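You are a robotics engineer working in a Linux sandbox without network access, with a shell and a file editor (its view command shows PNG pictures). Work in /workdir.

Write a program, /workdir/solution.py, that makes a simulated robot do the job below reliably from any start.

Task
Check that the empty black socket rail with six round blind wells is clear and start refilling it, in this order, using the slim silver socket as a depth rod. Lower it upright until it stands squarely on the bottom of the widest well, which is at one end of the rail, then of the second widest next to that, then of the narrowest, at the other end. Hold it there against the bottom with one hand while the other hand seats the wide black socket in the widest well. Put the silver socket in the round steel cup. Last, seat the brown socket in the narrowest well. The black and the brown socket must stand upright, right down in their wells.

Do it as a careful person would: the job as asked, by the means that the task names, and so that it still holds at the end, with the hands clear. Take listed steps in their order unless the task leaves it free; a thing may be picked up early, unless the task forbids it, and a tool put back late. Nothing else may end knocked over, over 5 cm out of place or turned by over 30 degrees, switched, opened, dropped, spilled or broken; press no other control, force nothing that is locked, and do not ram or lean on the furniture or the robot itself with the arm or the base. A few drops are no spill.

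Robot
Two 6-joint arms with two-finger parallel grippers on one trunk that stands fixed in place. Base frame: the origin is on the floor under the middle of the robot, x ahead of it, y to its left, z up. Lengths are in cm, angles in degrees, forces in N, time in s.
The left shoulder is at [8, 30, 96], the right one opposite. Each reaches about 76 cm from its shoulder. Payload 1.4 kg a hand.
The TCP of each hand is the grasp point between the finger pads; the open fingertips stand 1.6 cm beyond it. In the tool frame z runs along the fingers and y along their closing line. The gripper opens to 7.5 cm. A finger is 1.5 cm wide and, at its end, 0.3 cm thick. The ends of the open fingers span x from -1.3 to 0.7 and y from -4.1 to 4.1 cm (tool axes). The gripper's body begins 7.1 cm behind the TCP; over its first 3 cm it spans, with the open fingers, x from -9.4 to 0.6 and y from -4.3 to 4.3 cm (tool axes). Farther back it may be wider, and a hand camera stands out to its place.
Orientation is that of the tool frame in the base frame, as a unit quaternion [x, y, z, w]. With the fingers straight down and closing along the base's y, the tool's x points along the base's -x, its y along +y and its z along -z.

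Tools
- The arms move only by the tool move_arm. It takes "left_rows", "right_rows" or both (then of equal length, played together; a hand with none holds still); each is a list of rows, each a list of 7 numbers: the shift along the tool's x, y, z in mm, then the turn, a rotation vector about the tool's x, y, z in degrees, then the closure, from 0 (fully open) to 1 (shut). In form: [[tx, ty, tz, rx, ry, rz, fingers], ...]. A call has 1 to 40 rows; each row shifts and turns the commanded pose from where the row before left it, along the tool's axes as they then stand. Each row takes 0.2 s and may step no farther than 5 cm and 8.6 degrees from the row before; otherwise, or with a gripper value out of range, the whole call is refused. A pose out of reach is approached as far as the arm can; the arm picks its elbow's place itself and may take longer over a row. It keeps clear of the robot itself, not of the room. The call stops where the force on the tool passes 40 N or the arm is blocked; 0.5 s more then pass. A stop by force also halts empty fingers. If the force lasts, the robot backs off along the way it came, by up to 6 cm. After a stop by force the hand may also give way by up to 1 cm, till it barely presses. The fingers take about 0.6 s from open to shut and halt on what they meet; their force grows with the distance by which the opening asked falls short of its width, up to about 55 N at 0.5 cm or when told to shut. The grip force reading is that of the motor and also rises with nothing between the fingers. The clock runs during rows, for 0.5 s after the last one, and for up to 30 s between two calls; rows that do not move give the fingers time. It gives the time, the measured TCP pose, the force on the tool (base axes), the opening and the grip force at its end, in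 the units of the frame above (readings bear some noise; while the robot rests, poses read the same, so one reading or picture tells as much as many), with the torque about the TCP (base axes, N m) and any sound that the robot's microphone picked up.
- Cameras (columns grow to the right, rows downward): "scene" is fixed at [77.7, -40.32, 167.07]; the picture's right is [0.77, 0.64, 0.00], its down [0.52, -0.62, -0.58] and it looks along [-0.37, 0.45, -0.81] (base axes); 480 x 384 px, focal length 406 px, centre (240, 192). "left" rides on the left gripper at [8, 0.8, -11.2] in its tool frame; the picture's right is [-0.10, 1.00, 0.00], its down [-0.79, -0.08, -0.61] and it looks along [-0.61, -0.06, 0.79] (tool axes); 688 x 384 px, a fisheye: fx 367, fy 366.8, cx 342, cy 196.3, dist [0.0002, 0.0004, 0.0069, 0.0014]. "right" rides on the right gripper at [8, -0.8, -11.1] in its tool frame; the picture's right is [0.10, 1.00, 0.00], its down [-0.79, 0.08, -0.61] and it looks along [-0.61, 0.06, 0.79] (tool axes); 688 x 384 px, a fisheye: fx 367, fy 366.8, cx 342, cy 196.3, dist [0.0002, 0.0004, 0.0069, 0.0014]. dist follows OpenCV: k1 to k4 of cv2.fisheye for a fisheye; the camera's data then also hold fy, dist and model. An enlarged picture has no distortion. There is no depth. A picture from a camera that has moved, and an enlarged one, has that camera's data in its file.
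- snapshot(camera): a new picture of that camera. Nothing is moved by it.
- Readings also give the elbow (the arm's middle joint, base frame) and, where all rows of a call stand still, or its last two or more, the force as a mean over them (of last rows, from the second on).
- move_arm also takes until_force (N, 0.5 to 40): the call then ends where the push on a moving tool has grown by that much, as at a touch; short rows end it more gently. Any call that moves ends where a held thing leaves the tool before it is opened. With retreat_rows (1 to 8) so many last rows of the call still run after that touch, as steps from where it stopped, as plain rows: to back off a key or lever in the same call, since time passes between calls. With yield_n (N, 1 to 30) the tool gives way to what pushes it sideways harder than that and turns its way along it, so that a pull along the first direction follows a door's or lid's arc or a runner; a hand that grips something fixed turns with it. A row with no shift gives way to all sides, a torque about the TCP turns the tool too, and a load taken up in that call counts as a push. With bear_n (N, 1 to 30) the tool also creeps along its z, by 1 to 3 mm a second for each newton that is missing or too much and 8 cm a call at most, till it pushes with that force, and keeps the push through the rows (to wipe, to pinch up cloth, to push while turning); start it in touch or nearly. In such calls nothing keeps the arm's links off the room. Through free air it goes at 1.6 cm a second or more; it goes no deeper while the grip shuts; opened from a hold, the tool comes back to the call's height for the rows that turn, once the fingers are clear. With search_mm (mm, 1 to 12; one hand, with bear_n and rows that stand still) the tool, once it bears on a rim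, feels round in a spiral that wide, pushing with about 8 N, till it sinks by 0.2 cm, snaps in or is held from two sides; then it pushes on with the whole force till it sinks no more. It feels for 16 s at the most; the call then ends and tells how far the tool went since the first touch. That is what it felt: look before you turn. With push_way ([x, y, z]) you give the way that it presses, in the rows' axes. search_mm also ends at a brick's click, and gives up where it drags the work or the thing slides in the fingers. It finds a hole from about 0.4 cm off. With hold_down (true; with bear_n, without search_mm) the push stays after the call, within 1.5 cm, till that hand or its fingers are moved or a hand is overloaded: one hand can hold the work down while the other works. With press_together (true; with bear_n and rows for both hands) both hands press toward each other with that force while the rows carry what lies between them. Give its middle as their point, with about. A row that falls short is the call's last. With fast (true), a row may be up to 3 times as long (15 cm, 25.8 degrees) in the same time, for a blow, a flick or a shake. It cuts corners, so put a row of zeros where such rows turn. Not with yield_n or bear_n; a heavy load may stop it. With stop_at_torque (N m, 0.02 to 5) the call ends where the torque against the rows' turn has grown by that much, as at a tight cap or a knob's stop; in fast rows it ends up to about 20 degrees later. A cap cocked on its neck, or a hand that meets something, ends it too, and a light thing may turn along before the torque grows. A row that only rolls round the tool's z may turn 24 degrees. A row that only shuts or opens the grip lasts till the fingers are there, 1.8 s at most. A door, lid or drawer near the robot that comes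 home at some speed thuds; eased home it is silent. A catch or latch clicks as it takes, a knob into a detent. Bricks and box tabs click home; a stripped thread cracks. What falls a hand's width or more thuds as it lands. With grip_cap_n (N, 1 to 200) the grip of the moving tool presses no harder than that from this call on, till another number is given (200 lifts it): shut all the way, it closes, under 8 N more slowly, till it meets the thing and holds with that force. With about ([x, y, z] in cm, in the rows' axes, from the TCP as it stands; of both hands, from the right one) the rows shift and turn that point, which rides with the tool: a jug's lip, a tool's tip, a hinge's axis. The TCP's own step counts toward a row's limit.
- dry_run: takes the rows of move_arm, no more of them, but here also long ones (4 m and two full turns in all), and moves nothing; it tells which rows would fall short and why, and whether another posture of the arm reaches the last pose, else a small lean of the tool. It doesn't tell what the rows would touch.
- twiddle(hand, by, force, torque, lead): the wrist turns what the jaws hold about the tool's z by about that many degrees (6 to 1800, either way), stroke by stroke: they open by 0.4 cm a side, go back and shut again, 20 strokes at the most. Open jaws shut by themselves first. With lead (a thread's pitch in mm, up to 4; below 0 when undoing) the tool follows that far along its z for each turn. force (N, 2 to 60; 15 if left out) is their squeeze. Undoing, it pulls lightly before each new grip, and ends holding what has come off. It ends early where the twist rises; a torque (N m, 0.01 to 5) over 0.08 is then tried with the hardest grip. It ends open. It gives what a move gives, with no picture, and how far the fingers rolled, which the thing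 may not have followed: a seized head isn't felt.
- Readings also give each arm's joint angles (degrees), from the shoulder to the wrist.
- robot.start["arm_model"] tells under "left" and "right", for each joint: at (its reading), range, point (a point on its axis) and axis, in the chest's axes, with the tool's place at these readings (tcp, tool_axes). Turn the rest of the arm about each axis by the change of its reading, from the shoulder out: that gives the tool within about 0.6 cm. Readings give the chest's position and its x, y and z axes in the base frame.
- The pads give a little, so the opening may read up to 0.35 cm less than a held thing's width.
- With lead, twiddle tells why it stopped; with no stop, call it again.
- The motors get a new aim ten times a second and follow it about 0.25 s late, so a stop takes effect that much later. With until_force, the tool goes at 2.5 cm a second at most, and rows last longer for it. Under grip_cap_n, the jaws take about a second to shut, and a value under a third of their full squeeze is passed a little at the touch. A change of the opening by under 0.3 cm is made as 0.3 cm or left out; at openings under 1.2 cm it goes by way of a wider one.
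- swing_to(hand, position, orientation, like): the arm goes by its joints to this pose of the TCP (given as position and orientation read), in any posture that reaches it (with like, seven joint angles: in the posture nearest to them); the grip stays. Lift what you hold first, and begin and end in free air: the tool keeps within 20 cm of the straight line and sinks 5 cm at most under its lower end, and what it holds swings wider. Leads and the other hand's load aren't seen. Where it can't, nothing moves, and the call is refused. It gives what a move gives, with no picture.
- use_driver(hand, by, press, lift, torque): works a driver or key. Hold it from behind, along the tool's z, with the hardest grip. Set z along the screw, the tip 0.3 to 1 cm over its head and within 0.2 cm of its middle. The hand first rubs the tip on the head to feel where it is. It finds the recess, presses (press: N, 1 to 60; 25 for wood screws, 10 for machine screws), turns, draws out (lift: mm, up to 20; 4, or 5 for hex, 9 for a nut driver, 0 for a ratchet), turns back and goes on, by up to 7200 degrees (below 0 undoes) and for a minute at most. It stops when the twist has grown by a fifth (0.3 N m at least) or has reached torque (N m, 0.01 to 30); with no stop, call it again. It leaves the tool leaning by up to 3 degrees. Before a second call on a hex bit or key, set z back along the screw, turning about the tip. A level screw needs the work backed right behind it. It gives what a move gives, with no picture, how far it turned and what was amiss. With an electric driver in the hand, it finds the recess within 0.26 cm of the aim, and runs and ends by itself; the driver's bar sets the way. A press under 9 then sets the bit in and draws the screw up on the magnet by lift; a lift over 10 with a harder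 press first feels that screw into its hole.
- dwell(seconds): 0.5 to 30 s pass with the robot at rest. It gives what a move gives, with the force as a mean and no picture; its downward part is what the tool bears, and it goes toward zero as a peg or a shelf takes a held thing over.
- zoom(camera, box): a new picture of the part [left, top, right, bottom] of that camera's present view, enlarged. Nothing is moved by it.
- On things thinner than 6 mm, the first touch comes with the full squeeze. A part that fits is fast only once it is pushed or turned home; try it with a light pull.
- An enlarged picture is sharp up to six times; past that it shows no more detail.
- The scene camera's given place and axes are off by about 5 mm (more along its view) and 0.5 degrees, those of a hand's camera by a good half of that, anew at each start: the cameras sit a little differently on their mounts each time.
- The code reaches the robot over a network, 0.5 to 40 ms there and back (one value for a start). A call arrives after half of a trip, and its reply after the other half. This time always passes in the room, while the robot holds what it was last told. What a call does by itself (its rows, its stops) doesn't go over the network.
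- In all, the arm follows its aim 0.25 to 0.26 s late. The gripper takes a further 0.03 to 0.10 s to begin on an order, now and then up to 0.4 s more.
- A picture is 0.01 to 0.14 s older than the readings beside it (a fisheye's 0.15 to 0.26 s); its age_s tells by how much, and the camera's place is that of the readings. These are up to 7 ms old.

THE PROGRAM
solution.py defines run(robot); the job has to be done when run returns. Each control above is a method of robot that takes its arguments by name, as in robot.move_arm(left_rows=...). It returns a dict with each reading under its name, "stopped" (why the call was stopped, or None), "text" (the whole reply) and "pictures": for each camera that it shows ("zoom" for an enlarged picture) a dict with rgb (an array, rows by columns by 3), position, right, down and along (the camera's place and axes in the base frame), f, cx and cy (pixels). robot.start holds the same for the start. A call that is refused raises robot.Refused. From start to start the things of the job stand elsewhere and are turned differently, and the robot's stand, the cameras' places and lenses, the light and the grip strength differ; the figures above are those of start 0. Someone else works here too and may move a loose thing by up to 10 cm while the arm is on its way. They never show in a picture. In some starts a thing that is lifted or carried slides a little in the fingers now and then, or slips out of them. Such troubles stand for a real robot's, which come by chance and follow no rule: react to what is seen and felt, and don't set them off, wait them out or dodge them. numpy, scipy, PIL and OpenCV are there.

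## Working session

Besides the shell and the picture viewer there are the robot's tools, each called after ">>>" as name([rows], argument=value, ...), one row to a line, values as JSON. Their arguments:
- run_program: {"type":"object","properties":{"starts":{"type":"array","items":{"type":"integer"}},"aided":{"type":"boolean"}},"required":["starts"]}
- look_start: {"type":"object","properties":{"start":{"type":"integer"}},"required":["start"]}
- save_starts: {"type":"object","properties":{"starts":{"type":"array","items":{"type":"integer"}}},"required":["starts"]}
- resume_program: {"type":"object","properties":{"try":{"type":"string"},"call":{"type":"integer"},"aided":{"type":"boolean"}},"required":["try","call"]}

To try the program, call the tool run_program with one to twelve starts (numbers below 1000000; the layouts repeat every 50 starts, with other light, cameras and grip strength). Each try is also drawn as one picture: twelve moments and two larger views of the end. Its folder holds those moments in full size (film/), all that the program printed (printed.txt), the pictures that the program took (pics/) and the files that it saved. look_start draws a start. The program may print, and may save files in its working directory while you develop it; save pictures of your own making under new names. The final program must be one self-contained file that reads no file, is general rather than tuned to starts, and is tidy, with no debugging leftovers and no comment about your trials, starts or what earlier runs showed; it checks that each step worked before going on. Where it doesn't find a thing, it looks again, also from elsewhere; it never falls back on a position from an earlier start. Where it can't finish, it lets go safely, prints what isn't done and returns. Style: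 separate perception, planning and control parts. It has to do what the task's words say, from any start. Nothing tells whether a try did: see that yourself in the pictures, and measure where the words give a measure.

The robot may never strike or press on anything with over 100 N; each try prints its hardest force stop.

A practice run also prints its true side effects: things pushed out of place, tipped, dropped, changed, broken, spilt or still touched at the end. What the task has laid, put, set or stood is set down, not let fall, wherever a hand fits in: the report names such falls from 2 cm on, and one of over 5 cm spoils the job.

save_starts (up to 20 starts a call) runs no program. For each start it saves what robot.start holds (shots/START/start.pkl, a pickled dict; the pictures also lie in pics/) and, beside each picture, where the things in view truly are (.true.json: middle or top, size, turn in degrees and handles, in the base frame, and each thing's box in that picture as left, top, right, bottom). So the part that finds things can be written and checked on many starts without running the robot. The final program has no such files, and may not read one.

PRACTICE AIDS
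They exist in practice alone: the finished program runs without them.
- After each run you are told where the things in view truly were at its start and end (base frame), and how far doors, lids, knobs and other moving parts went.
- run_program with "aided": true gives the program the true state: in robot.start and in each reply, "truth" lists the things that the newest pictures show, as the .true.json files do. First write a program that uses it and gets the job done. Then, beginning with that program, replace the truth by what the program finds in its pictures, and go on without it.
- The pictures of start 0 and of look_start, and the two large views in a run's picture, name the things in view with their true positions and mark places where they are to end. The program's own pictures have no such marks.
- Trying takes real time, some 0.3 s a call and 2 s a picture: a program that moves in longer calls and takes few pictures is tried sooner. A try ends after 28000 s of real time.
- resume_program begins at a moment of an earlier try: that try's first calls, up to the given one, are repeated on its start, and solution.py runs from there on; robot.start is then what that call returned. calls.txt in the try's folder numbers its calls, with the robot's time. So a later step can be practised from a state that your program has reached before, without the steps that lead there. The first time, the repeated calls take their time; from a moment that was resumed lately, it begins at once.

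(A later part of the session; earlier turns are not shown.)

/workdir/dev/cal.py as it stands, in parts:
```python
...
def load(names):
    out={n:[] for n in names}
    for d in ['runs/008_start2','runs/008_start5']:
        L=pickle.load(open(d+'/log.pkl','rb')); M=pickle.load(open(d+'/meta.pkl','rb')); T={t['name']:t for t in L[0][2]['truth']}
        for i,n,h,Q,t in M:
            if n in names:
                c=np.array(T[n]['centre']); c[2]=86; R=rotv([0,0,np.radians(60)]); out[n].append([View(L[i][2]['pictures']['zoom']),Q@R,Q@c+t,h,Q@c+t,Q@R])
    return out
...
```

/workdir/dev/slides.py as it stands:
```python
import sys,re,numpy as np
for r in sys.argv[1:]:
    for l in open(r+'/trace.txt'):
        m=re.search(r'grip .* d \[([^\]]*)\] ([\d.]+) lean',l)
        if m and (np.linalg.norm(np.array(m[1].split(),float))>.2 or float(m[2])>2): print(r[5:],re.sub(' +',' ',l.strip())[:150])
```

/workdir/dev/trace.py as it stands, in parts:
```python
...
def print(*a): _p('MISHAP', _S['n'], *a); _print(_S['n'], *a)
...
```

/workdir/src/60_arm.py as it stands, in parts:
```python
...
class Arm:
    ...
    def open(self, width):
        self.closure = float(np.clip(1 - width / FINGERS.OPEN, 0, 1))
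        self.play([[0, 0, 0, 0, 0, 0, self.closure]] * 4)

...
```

View /workdir/runs/016_start13/film.png

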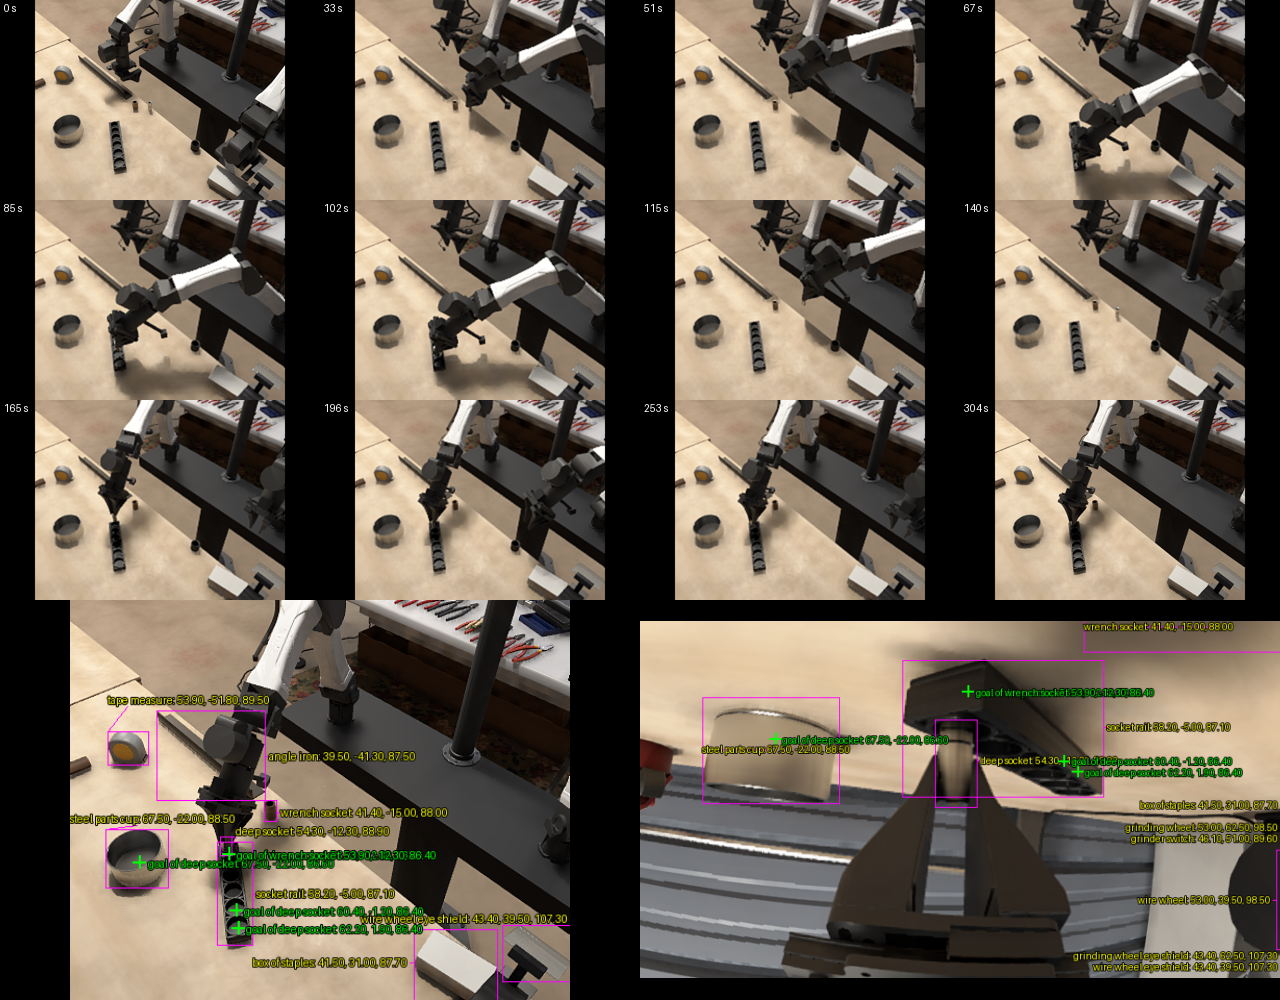

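```bash
cd /workdir && python3 dev/slides.py runs/013* runs/014* runs/015* runs/016* | cut -c1-140; cat > dev/trav.py <<'E'
import sys,pickle,numpy as np,glob
from scipy.spatial.transform import Rotation as Ro
np.set_printoptions(suppress=True,precision=2,linewidth=200)
out=[]
for run in sys.argv[1:]:
    try: M=pickle.load(open(run+'/trace.pkl','rb'))['moves']
    except Exception: continue
    prev=None
    for n,name,kw,o in M:
        if name=='move_arm' and prev:
            side='left' if 'left_rows' in kw else 'right'
            rows=np.array(kw[side+'_rows']); R=Ro.from_quat(prev[side+'_orientation']); d=np.zeros(3)
            for r in rows: d+=R.apply(r[:3]/10); R=R*Ro.from_rotvec(np.radians(r[3:6]))
            got=np.array(o[side+'_position'])-prev[side+'_position']
            if np.hypot(*d[:2])>6 and rows[-1,6]>.99: out.append((run[5:],n,side[0],d,got-d))
        prev=o
for x in out: print(*x)
print(np.percentile([x[4][2] for x in out],[0,5,50,95,100]))
E
python3 dev/trav.py runs/014* runs/015* runs/016* | tail -45; python3 - <<'E'
import pickle,numpy as np
s=pickle.load(open('/workdir/shots/0/start.pkl','rb')); m=s['arm_model']['left']
for k,v in m.items(): print(k,v)
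E
```

```text
014_start0 38 grip l silver sc 0.75/0.75 mer 0.53/0.64 sh 0.88 w 1.33 foot [ 3.04 -0.04 4.56] d [ 0.33 -0.16 0.53] 2.7 lean 2.9 true 2 est-t
015_start1 333 grip r brown sc 0.68/0.68 mer 0.50/0.52 sh 0.77 w 2.2 foot [1.59 0.01 3.41] d [ 0. -0.09 -0.16] 2.3 lean 2.3 true 0 est-true 
015_start2 200 grip l black sc 0.36/0.73 mer 0.26/0.65 sh 0.77 w 2.98 foot [2.24 0.02 3.8 ] d [1.11 0.02 0.87] 1.3 lean 0.2 true 0 est-true 
015_start2 236 grip l black sc 0.64/0.80 mer 0.61/0.79 sh 0.99 w 2.95 foot [2.39 0.02 3.78] d [ 0.08 0.01 -0.08] 2.1 lean 1.3 true 1 est-tru
015_start3 148 grip r silver sc 0.30/0.82 mer 0.22/0.69 sh 0.82 w 1.39 foot [ 1.8 -0.01 4.96] d [ 0.07 -0.02 0.28] 0.7 lean 0.8 true 0 est-t
015_start3 194 grip l black sc 0.39/0.68 mer 0.30/0.58 sh 0.79 w 3.04 foot [ 2.05 -0.04 3.27] d [ 0.54 -0.04 0.5 ] 3.4 lean 3.1 true 2 est-t
015_start7 231 grip l black sc 0.38/0.75 mer 0.27/0.61 sh 0.75 w 2.96 foot [1.84 0.01 2.88] d [ 0.12 -0.01 0.27] 0.9 lean 2.0 true 2 est-tru
016_start3 36 grip l silver sc 0.54/0.83 mer 0.39/0.66 sh 0.74 w 1.34 foot [3.34 0. 4.13] d [ 0.53 -0.09 0.53] 0.3 lean 0.4 true 0 est-true 
016_start3 136 grip r silver sc 0.35/0.76 mer 0.27/0.61 sh 0.79 w 1.34 foot [1.85 0.02 5.27] d [ 0.28 -0.05 0.94] 1.5 lean 1.1 true 1 est-tr
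016_start3 203 grip l black sc 0.44/0.65 mer 0.28/0.49 sh 0.65 w 2.99 foot [ 1.51 -0.06 2.78] d [0.43 0.03 0.46] 3.1 lean 2.8 true 2 est-tru
015_start9 243 r [ -2.33 -16.94   1.34] [-0.29  0.26  0.11]
015_start9 310 r [-11.76   2.02  -0.36] [-0.06  0.   -0.08]
016_start10 41 l [17.11  4.59 -0.31] [ 0.07 -0.24  1.48]
016_start10 106 l [-13.95  -4.71   0.36] [-0.17 -0.06  0.18]
016_start10 157 r [ 5.49 -6.18 -0.31] [-0.17  0.25  1.23]
016_start10 207 l [21.18 -1.61 -0.74] [-0.18 -0.33  1.49]
016_start10 242 r [  4.36 -14.36   1.33] [-0.32  0.08  0.75]
016_start10 295 r [12.52 -3.79 -0.19] [-0.15  0.03  1.39]
016_start11 60 l [13.71  8.79 -0.64] [-0.35 -0.15  0.85]
016_start11 122 l [-13.57  -0.61   0.87] [0.07 0.14 0.29]
016_start11 167 r [ 5.92 -9.94 -0.19] [-0.42  0.16  0.41]
016_start11 219 l [18.04 -8.43 -0.81] [0.1  0.16 1.69]
016_start11 253 r [ 11.84 -11.45   0.97] [-0.53  0.12  0.7 ]
016_start11 300 r [ 7.09 14.21 -0.35] [-0.04 -0.25  1.16]
016_start12 41 l [19.01 11.44  0.1 ] [ 0.01 -0.21  1.25]
016_start12 98 l [-19.19  -9.77   0.91] [0.17 0.28 0.25]
016_start12 141 r [11.5  -1.27 -0.27] [-0.15  0.11  1.35]
016_start13 45 l [22.81 11.87 -0.56] [-0.32  0.05  0.86]
016_start13 107 l [-22.36  -2.83   0.15] [-0.1  -0.16 -0.01]
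016_start13 150 r [14.35 -7.22 -0.2 ] [-0.13  0.06  1.14]
016_start17 61 l [17.32 15.09 -0.56] [-0.25 -0.04  1.11]
016_start17 128 l [-16.21  -3.38  -0.01] [ 0.12  0.2  -0.54]
016_start17 177 r [ 9.61 -6.17  0.11] [-0.06  0.25  1.44]
016_start17 233 l [ 7.56 -5.88 -0.  ] [0.28 0.24 1.77]
016_start17 262 r [  7.17 -10.29   0.51] [-0.23  0.2   1.11]
016_start17 308 r [ 7.11 15.76 -0.23] [ 0.05 -0.3   1.28]
016_start27 43 l [19.95  8.7  -0.51] [ 0.17 -0.08  1.35]
016_start27 108 l [-19.27  -8.73   0.82] [ 0.09 -0.16  0.33]
016_start27 154 r [11.64 -1.23 -0.33] [-0.29  0.39  1.86]
016_start27 212 l [18.45 -9.21 -0.74] [0.06 0.16 2.28]
016_start27 262 r [  3.1  -28.15   1.76] [-0.24  0.    1.14]
016_start27 313 r [ 1.16  6.22 -0.15] [-0.11 -0.12  1.42]
016_start3 40 l [18.83  3.47 -0.27] [-0.26 -0.18  1.39]
016_start3 97 l [-18.71  -1.1   -0.22] [-0.11  0.18 -0.09]
016_start3 140 r [11.1  -7.9  -0.22] [-0.15  0.15  1.37]
016_start3 255 l [17.55 -3.32 -0.63] [-0.08 -0.07  1.37]
016_start3 337 r [  0.04 -21.07   0.79] [0.06 0.13 0.31]
016_start3 392 r [-2.5   9.42  0.06] [ 0.   -0.09 -0.04]
016_start5 45 l [16.04  6.41 -0.42] [-0.15 -0.04  1.32]
016_start5 112 l [-16.13  -2.83   0.29] [-0.06  0.3   0.2 ]
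016_start5 159 r [ 8.06 -7.99 -0.3 ] [-0.34  0.    0.51]
016_start5 212 l [  1.22 -15.13   0.19] [0.05 0.07 1.24]
016_start5 252 r [ 17.45 -11.94   0.54] [-0.19  0.22  1.44]
016_start5 305 r [-7.39 12.09  0.28] [ 0.13 -0.26  0.27]
[-1.07 -0.09  1.12  1.77  2.28]
at [-0.27, 7.74, 0.0, 118.28, 53.62, 89.86, -0.21]
range [[-148.0, 173.0], [-88.0, 118.0], [0.0, 0.0], [2.0, 175.0], [-88.0, 88.0], [2.0, 178.0], [-118.0, 118.0]]
point [[6.0, 30.0, -4.09], [8.0, 30.01, 0.0], [8.0, 30.01, 0.0], [11.56, 30.02, 26.16], [34.9, 30.13, 16.6], [38.9, 30.15, 9.23], [34.97, 30.13, 5.67]]
axis [[0.0, 0.0, -1.0], [-0.0047, 1.0, 0.0], [0.0, 0.0, 0.0], [-0.0047, 1.0, 0.0], [-0.0047, 1.0, 0.0], [1.0, 0.0047, 0.0063], [-0.0063, 0.0023, 1.0]]
slides [False, False, False, False, False, False, False]
tcp [30.65, 30.09, -7.45]
tool_axes [[-1.0, -0.001, -0.0063], [-0.001, 1.0, -0.0023], [0.0063, -0.0023, -1.0]]
```

```bash
cd /workdir && cat dev/lay.py; cat dev/t_plan.py; cat dev/kin.py | head -60; python3 dev/lay.py 2>/dev/null | head -45
```

```text
import json,glob,numpy as np
def layout(s):
    T={}
    for c in ('left','right','scene'):
        d=json.load(open(f'/workdir/shots/{s}/pics/000_{c}.true.json'))
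        d=d if isinstance(d,list) else d.get('things',d)
        for t in d: T[t['name']]=t
    return T
if __name__=='__main__':
    print(json.dumps(layout(0))[:2500])
    need=lambda r:np.interp(r+1,[45,52,59,63.5,65.5,67.5,69.5,71,74],[0,15,30,40,45,50,55,60,70])
    for s in range(40):
        T=layout(s); g=lambda n:np.array(T[n]['centre'][:2]) if n in T else np.full(2,np.nan)
        c=g('socket rail'); u=np.array([.5,.866]); L=lambda p:need(np.linalg.norm(p-[6,30])); R=lambda p:need(np.linalg.norm(p-[6,-30]))
        print(s,c,'L0 %2.0f L1 %2.0f Lsil %2.0f Lblk %2.0f| R0 %2.0f R1 %2.0f R5 %2.0f Rsil %2.0f Rbr %2.0f Rcup %2.0f| L5 %2.0f Lbr %2.0f'%(L(c+8*u),L(c+4.3*u),L(g('deep socket')),L(g('impact socket')),R(c+8*u),R(c+4.3*u),R(c-8.5*u),R(g('deep socket')),R(g('wrench socket')),need(np.linalg.norm(g('steel parts cup')-[6,-30])-3),L(c-8.5*u),L(g('wrench socket'))),*[(g(n)-c).round().astype(int) for n in ('deep socket','impact socket','wrench socket')])
import sys,pickle,time; sys.path.insert(0,'dev'); from prog import *; from lay import layout
np.set_printoptions(suppress=True,precision=2,linewidth=170)
N={SILVER:'deep socket',BLACK:'impact socket',BROWN:'wrench socket',RAIL:'socket rail',CUP:'steel parts cup'}
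for s in eval(sys.argv[1]):
    st=pickle.load(open(f'shots/{s}/start.pkl','rb')); T=layout(s); w=World()
    for k,n in N.items(): w.put(k,Pose([*T[n]['centre'][:2],86],yaw(60)))
    for pitch in (-5,0,5):
        L,R=[Planner(Reach(st,h),w,Pose(R=turn([0,np.radians(pitch),0]))) for h in('left','right')]; t0=time.time(); out=[]
        for P,sock,er in ((L,SILVER,[L.in_well(0),L.in_well(1)]),(R,SILVER,[R.in_well(5),R.in_cup()]),(L,BLACK,[L.in_well(0)]),(R,BROWN,[R.in_well(5)])):
            c,g=P.grasp(sock,w.places[sock],er)
            if g is None: out.append('NONE'); continue
            gr=g.inverse()@w.places[sock]; d=P.delivery(sock,gr,er[-1]); d0=P.delivery(sock,gr,er[0]); sl=P.reach.slack(P.holding(gr,*d0[1:]).shifted(3*UP)@P.to_reading)
            out.append(f'{c:4.1f} t{degrees_between(g.axis,-UP):2.0f} s{np.degrees(np.arctan2(*g.axis[1::-1]))-P.reach.bearing(g.p):3.0f} b{86+sock.height-(g@FINGERTIP)[2]:.1f} k{sl:.1f}'+(f' (n{np.linalg.norm((d[1].foot-w.places[CUP].p)[:2]):.1f} l{d[1].lean} d{d[1].drop})' if len(er[-1])>1 else ''))
        print(s,'%2d'%pitch,' | '.join(out),f'{time.time()-t0:.1f}s')
import numpy as np
from scipy.spatial.transform import Rotation as Rot
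def rotv(v):
    v=np.asarray(v,float); a=np.linalg.norm(v)
    if a<1e-12: return np.eye(3)
    k=v/a; K=np.array([[0,-k[2],k[1]],[k[2],0,-k[0]],[-k[1],k[0],0]])
    return np.eye(3)+np.sin(a)*K+(1-np.cos(a))*K@K
def logr(R): return Rot.from_matrix(R).as_rotvec()
def tool_R(heading,tilt):
    return rotv([0,0,np.radians(heading)])@rotv([0,-np.radians(tilt),0])@np.diag([-1.,1,-1])
class Kin:
    def __init__(s,start,side):
        m=start['arm_model'][side]; ax=np.array(start['chest axes']).T; c=np.array(start['chest position'])
        s.idx=[i for i,a in enumerate(m['axis']) if np.linalg.norm(a)>.5]
        s.at=np.array(m['at'])[s.idx]; s.rng=np.array(m['range'])[s.idx]
        s.pt=np.array(m['point'])[s.idx]@ax.T+c; a=np.array(m['axis'])[s.idx]@ax.T; s.ax=a/np.linalg.norm(a,axis=1)[:,None]
        s.tcp=ax@np.array(m['tcp'])+c; s.R0=Rot.from_matrix(ax@np.array(m['tool_axes']).T).as_matrix()
    def fk(s,q):
        R=np.eye(3); t=np.zeros(3); P=[];A=[]
        for i in range(6):
            P.append(R@s.pt[i]+t); A.append(R@s.ax[i])
            Ri=rotv(s.ax[i]*np.radians(q[i]-s.at[i])); t=t+R@(s.pt[i]-Ri@s.pt[i]); R=R@Ri
        return R@s.tcp+t,R@s.R0,np.array(P),np.array(A)
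    def ik(s,p,R,q=None,it=60):
        q=s.at.copy() if q is None else np.array(q,float)
        for _ in range(it):
            pp,RR,P,A=s.fk(q); e=np.r_[p-pp,20*logr(R@RR.T)]
            if np.linalg.norm(e)<.01: break
            J=np.vstack([np.cross(A,pp-P).T,20*A.T])
            d=np.degrees(np.linalg.solve(J.T@J+.3*np.eye(6),J.T@e)); d*=min(1,20/max(1e-9,abs(d).max()))
            q=np.clip(q+d,s.rng[:,0],s.rng[:,1])
        return q,np.linalg.norm(e)
if __name__=='__main__':
    import pickle
    st=pickle.load(open('shots/0/start.pkl','rb')); k=Kin(st,'right')
    print('max radial reach at z=90 (rows tilt, cols heading rel. to radial)')
    H=[0,15,30,45,60,75,90,105,120,135,150]
    print('     ',H)
    for tilt in [-60,-45,-30,-15,0,15,30,40,45,50,55,60,70]:
        row=[]
        for h in H:
            best=0;q=None
            for r in np.arange(40,80,.5):
                q,e=k.ik(np.array([6+r,-30,90.]),tool_R(h,tilt),q)
                if e<.1: best=r;qb=q
            row.append(best)
        print(tilt,row)
{"deep socket": {"name": "deep socket", "centre": [46.3, 3.2, 88.5], "size": [1.5, 1.5, 5.0], "yaw": -65.0, "tilt": 0, "foot_top_z": [86.0, 91.0], "box": [250, 194, 257, 211]}, "21 mm well of the 14 to 21 mm rail": {"name": "21 mm well of the 14 to 21 mm rail", "top": [62.0, 6.9, 86.4], "size": [3.5, 3.5], "yaw": -120.0}, "19 mm well of the 14 to 21 mm rail": {"name": "19 mm well of the 14 to 21 mm rail", "top": [60.2, 3.8, 86.4], "size": [3.2, 3.2], "yaw": -120.0}, "14 mm well of the 14 to 21 mm rail": {"name": "14 mm well of the 14 to 21 mm rail", "top": [53.8, -7.3, 86.4], "size": [2.6, 2.6], "yaw": -120.0}, "impact socket": {"name": "impact socket", "centre": [52.3, 23.8, 87.5], "size": [3.2, 3.0, 3.0], "yaw": 153.0, "tilt": 0, "foot_top_z": [86.0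, 89.0], "box": [314, 157, 329, 174]}, "steel parts cup": {"name": "steel parts cup", "centre": [68.9, -20.3, 88.5], "size": [10.0, 10.0, 5.0], "yaw": 89.0, "tilt": 0, "foot_top_z": [86.0, 91.0], "box": [244, 314, 299, 375]}, "wrench socket": {"name": "wrench socket", "centre": [43.5, -3.1, 88.0], "size": [2.3, 2.2, 4.0], "yaw": 81.0, "tilt": 0, "foot_top_z": [86.0, 90.0], "box": [222, 206, 232, 223]}, "angle iron": {"name": "angle iron", "centre": [39.5, -36.3, 87.5], "size": [39.5, 3.6, 3.0], "yaw": -90.0, "tilt": 0, "foot_top_z": [86.0, 89.0], "box": [25, 244, 181, 384]}, "box of staples": {"name": "box of staples", "centre": [41.5, 36.0, 87.7], "size": [11.0, 6.0, 3.5], "yaw": -80.0, "tilt": 0, "foot_top_z": [86.0, 89.5], "box": [294, 100, 330, 140]}, "wire wheel eye shield": {"name": "wire wheel eye shield", "centre": [43.4, 44.5, 107.3], "handles": [[41.0, 44.5, 105.8]], "moves": "turns", "axis": [0.0, 1.0, 0.0], "pivot": [47.0, 44.5, 109.5], "now": -0.0, "shut_open": [0.0, 70.0], "box": [330, 38, 364, 55]}, "wire wheel": {"name": "wire wheel", "centre": [53.0, 44.5, 98.5], "moves": "turns", "axis": [0.0, -1.0, 0.0], "pivot": [53.0, 44.5, 98.5], "now": 0.0, "shut_open": [0.0, 360.0], "box": [346, 65, 369, 102]}, "tape measure": {"name": "tape measure", "centre": [53.9, -46.8, 89.5], "size": [7.2, 3.6, 7.0], "yaw": -50.0, "tilt": 0, "foot_top_z": [86.0, 93.0]}, "grinder switch": {"name": "grinder switch", "centre": [46.1, 56.0, 89.6], "handles": [[45.8, 56.0, 89.4]], "moves": "turns", "axis": [0.0, 1.0, 0.0], "pivot": [47.5, 56.0, 90.2], "now": -0.0, "shut_open": [0.0, 50.0]}, "socket rail": {"name": "socket rail", "centre": [58.0, 0.0, 87.1], "size": [20.1, 4.1, 2.2], "yaw": -120.0, "tilt": 0, "foot_top_
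0 [58.  0.] L0 36 L1 35 Lsil  9 Lblk  6| R0 51 R1 43 R5 19 Rsil 18 Rbr  5 Rcup 36| L5 36 Lbr 13 [-12   3] [-6 24] [-14  -3]
1 [63. -5.] L0 52 L1 51 Lsil  3 Lblk 38| R0 56 R1 48 R5 25 Rsil 16 Rbr  7 Rcup 60| L5 53 Lbr 39 [-19  10] [ 2 18] [-13  -9]
2 [58.  5.] L0 32 L1 30 Lsil  0 Lblk 13| R0 60 R1 50 R5 24 Rsil  7 Rbr  3 Rcup  0| L5 29 Lbr 11 [-18  -2] [-2 20] [-16  -8]
3 [58. -5.] L0 40 L1 40 Lsil  8 Lblk  0| R0 45 R1 37 R5 15 Rsil  4 Rbr 13 Rcup  4| L5 43 Lbr 66 [-16   4] [-19   8] [ -3 -17]
4 [63. -5.] L0 52 L1 51 Lsil 11 Lblk 20| R0 56 R1 48 R5 25 Rsil 13 Rbr  9 Rcup 13| L5 53 Lbr 32 [-18   6] [-8 15] [-13  -5]
5 [58.  0.] L0 36 L1 35 Lsil  8 Lblk 24| R0 51 R1 43 R5 19 Rsil 11 Rbr 23 Rcup 47| L5 36 Lbr 70 [-14   1] [ 3 23] [  2 -20]
6 [53.  0.] L0 26 L1 25 Lsil  9 Lblk  0| R0 41 R1 34 R5  9 Rsil  0 Rbr  0 Rcup 12| L5 27 Lbr 30 [-15  -6] [-14  22] [-11 -16]
7 [63.  5.] L0 43 L1 41 Lsil  5 Lblk  0| R0 70 R1 62 R5 33 Rsil 36 Rbr  4 Rcup 66| L5 39 Lbr 27 [-14   8] [-15  26] [-16 -14]
8 [63.  0.] L0 47 L1 46 Lsil 15 Lblk 16| R0 64 R1 54 R5 29 Rsil 12 Rbr  4 Rcup 58| L5 45 Lbr 70 [-17  -1] [-8 16] [-11 -27]
9 [53.  0.] L0 26 L1 25 Lsil 16 Lblk  0| R0 41 R1 34 R5  9 Rsil  0 Rbr 20 Rcup  0| L5 27 Lbr 55 [-13  -9] [-11   5] [  4 -16]
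10 [63.  5.] L0 43 L1 41 Lsil  9 Lblk  0| R0 70 R1 62 R5 33 Rsil 27 Rbr 12 Rcup 29| L5 39 Lbr 10 [-14   2] [-18   9] [-18  -4]
11 [63.  0.] L0 47 L1 46 Lsil 25 Lblk  1| R0 64 R1 54 R5 29 Rsil 20 Rbr  2 Rcup 41| L5 45 Lbr 54 [-12  -2] [-15  16] [-13 -22]
12 [58. 10.] L0 29 L1 27 Lsil  0 Lblk  0| R0 70 R1 59 R5 30 Rsil 13 Rbr  6 Rcup 23| L5 24 Lbr 49 [-17  -4] [-18   8] [ -7 -28]
13 [58. -5.] L0 40 L1 40 Lsil 15 Lblk  0| R0 45 R1 37 R5 15 Rsil  0 Rbr  0 Rcup 32| L5 43 Lbr 28 [-20  -5] [-20  20] [-17 -10]
14 [63.  0.] L0 47 L1 46 Lsil 22 Lblk 34| R0 64 R1 54 R5 29 Rsil 19 Rbr 31 Rcup 11| L5 45 Lbr 70 [-13  -1] [ 1 15] [  0 -19]
15 [58.  0.] L0 36 L1 35 Lsil 13 Lblk  0| R0 51 R1 43 R5 19 Rsil 42 Rbr  0 Rcup 31| L5 36 Lbr 26 [-5 12] [-14  16] [-15 -12]
16 [58. 10.] L0 29 L1 27 Lsil  0 Lblk  0| R0 70 R1 59 R5 30 Rsil 19 Rbr 35 Rcup 25| L5 24 Lbr 50 [-14  -3] [-18  11] [  3 -17]
17 [63. -5.] L0 52 L1 51 Lsil 33 Lblk 28| R0 56 R1 48 R5 25 Rsil  1 Rbr  0 Rcup 31| L5 53 Lbr 70 [-16  -8] [-4 13] [-13 -24]
18 [58.  0.] L0 36 L1 35 Lsil  0 Lblk 26| R0 51 R1 43 R5 19 Rsil 15 Rbr  0 Rcup 20| L5 36 Lbr 21 [-18   8] [ 3 19] [-14  -8]
19 [63.  0.] L0 47 L1 46 Lsil 11 Lblk 43| R0 64 R1 54 R5 29 Rsil 20 Rbr  4 Rcup 44| L5 45 Lbr 59 [-16   3] [ 5 16] [-12 -23]
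20 [63.  5.] L0 43 L1 41 Lsil 20 Lblk 36| R0 70 R1 62 R5 33 Rsil 27 Rbr  4 Rcup 14| L5 39 Lbr 45 [-11  -2] [ 3 18] [-13 -22]
21 [58.  0.] L0 36 L1 35 Lsil  7 Lblk 11| R0 51 R1 43 R5 19 Rsil  0 Rbr  0 Rcup 30| L5 36 Lbr 42 [-18  -2] [-6 13] [-11 -19]
22 [58.  5.] L0 32 L1 30 Lsil  0 Lblk  0| R0 60 R1 50 R5 24 Rsil 36 Rbr 21 Rcup 21| L5 29 Lbr 12 [-12  11] [-18  14] [-10  -1]
23 [63.  0.] L0 47 L1 46 Lsil 11 Lblk  0| R0 64 R1 54 R5 29 Rsil 13 Rbr  7 Rcup 42| L5 45 Lbr 32 [-18   1] [-20  23] [-14 -10]
24 [63.  5.] L0 43 L1 41 Lsil 11 Lblk  1| R0 70 R1 62 R5 33 Rsil  6 Rbr 42 Rcup 42| L5 39 Lbr 64 [-20  -7] [-13  18] [  3 -14]
25 [53.  5.] L0 22 L1 20 Lsil  0 Lblk  0| R0 49 R1 40 R5 15 Rsil 10 Rbr  0 Rcup 15| L5 21 Lbr 44 [-13   0] [-19  16] [ -8 -26]
26 [53.  5.] L0 22 L1 20 Lsil  0 Lblk  7| R0 49 R1 40 R5 15 Rsil 22 Rbr  0 Rcup 22| L5 21 Lbr 35 [-10   4] [-1 13] [ -8 -21]
27 [68. 10.] L0 52 L1 49 Lsil 12 Lblk  5| R0 70 R1 70 R5 50 Rsil 31 Rbr 37 Rcup 30| L5 44 Lbr 47 [-17  -2] [-16  17] [ -6 -15]
28 [58.  0.] L0 36 L1 35 Lsil 28 Lblk  0| R0 51 R1 43 R5 19 Rsil  3 Rbr  0 Rcup  8| L5 36 Lbr 43 [-11 -10] [-14   9] [-13 -20]
29 [63.  0.] L0 47 L1 46 Lsil 10 Lblk 43| R0 64 R1 54 R5 29 Rsil 33 Rbr  9 Rcup 69| L5 45 Lbr 28 [-13  10] [ 6 18] [-14  -8]
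30 [58.  0.] L0 36 L1 35 Lsil  2 Lblk  0| R0 51 R1 43 R5 19 Rsil 11 Rbr  0 Rcup  1| L5 36 Lbr 34 [-16   3] [-15  18] [-12 -14]
31 [63.  5.] L0 43 L1 41 Lsil  4 Lblk  3| R0 70 R1 62 R5 33 Rsil 19 Rbr 40 Rcup 42| L5 39 Lbr 58 [-18   1] [-12  26] [  2 -12]
32 [63. -5.] L0 52 L1 51 Lsil 17 Lblk 10| R0 56 R1 48 R5 25 Rsil  0 Rbr  4 Rcup 33| L5 53 Lbr 62 [-20  -1] [-11  20] [-11 -19]
33 [53.  0.] L0 26 L1 25 Lsil  0 Lblk  0| R0 41 R1 34 R5  9 Rsil 27 Rbr  0 Rcup 28| L5 27 Lbr 10 [-10  13] [-8 26] [-13  -5]
34 [58.  0.] L0 36 L1 35 Lsil  0 Lblk  0| R0 51 R1 43 R5 19 Rsil 12 Rbr  1 Rcup 18| L5 36 Lbr  9 [-18   6] [-9 20] [-17  -3]
35 [58.  0.] L0 36 L1 35 Lsil 10 Lblk  0| R0 51 R1 43 R5 19 Rsil  0 Rbr  0 Rcup  4| L5 36 Lbr 55 [-18  -5] [-20  16] [-14 -26]
36 [63. 15.] L0 38 L1 35 Lsil  0 Lblk  1| R0 70 R1 70 R5 46 Rsil 30 Rbr 32 Rcup 29| L5 28 Lbr 14 [-20   0] [-13   7] [-12  -7]
37 [58.  0.] L0 36 L1 35 Lsil  7 Lblk  0| R0 51 R1 43 R5 19 Rsil 24 Rbr 19 Rcup 24| L5 36 Lbr 56 [-11   7] [-14  14] [ -1 -16]
38 [58.  5.] L0 32 L1 30 Lsil 20 Lblk  0| R0 60 R1 50 R5 24 Rsil  4 Rbr 24 Rcup 10| L5 29 Lbr 44 [-13 -11] [-19  11] [ -1 -14]
39 [58.  5.] L0 32 L1 30 Lsil 12 Lblk  5| R0 60 R1 50 R5 24 Rsil 23 Rbr  1 Rcup 16| L5 29 Lbr 17 [-10   0] [-6 21] [-15 -11]
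```

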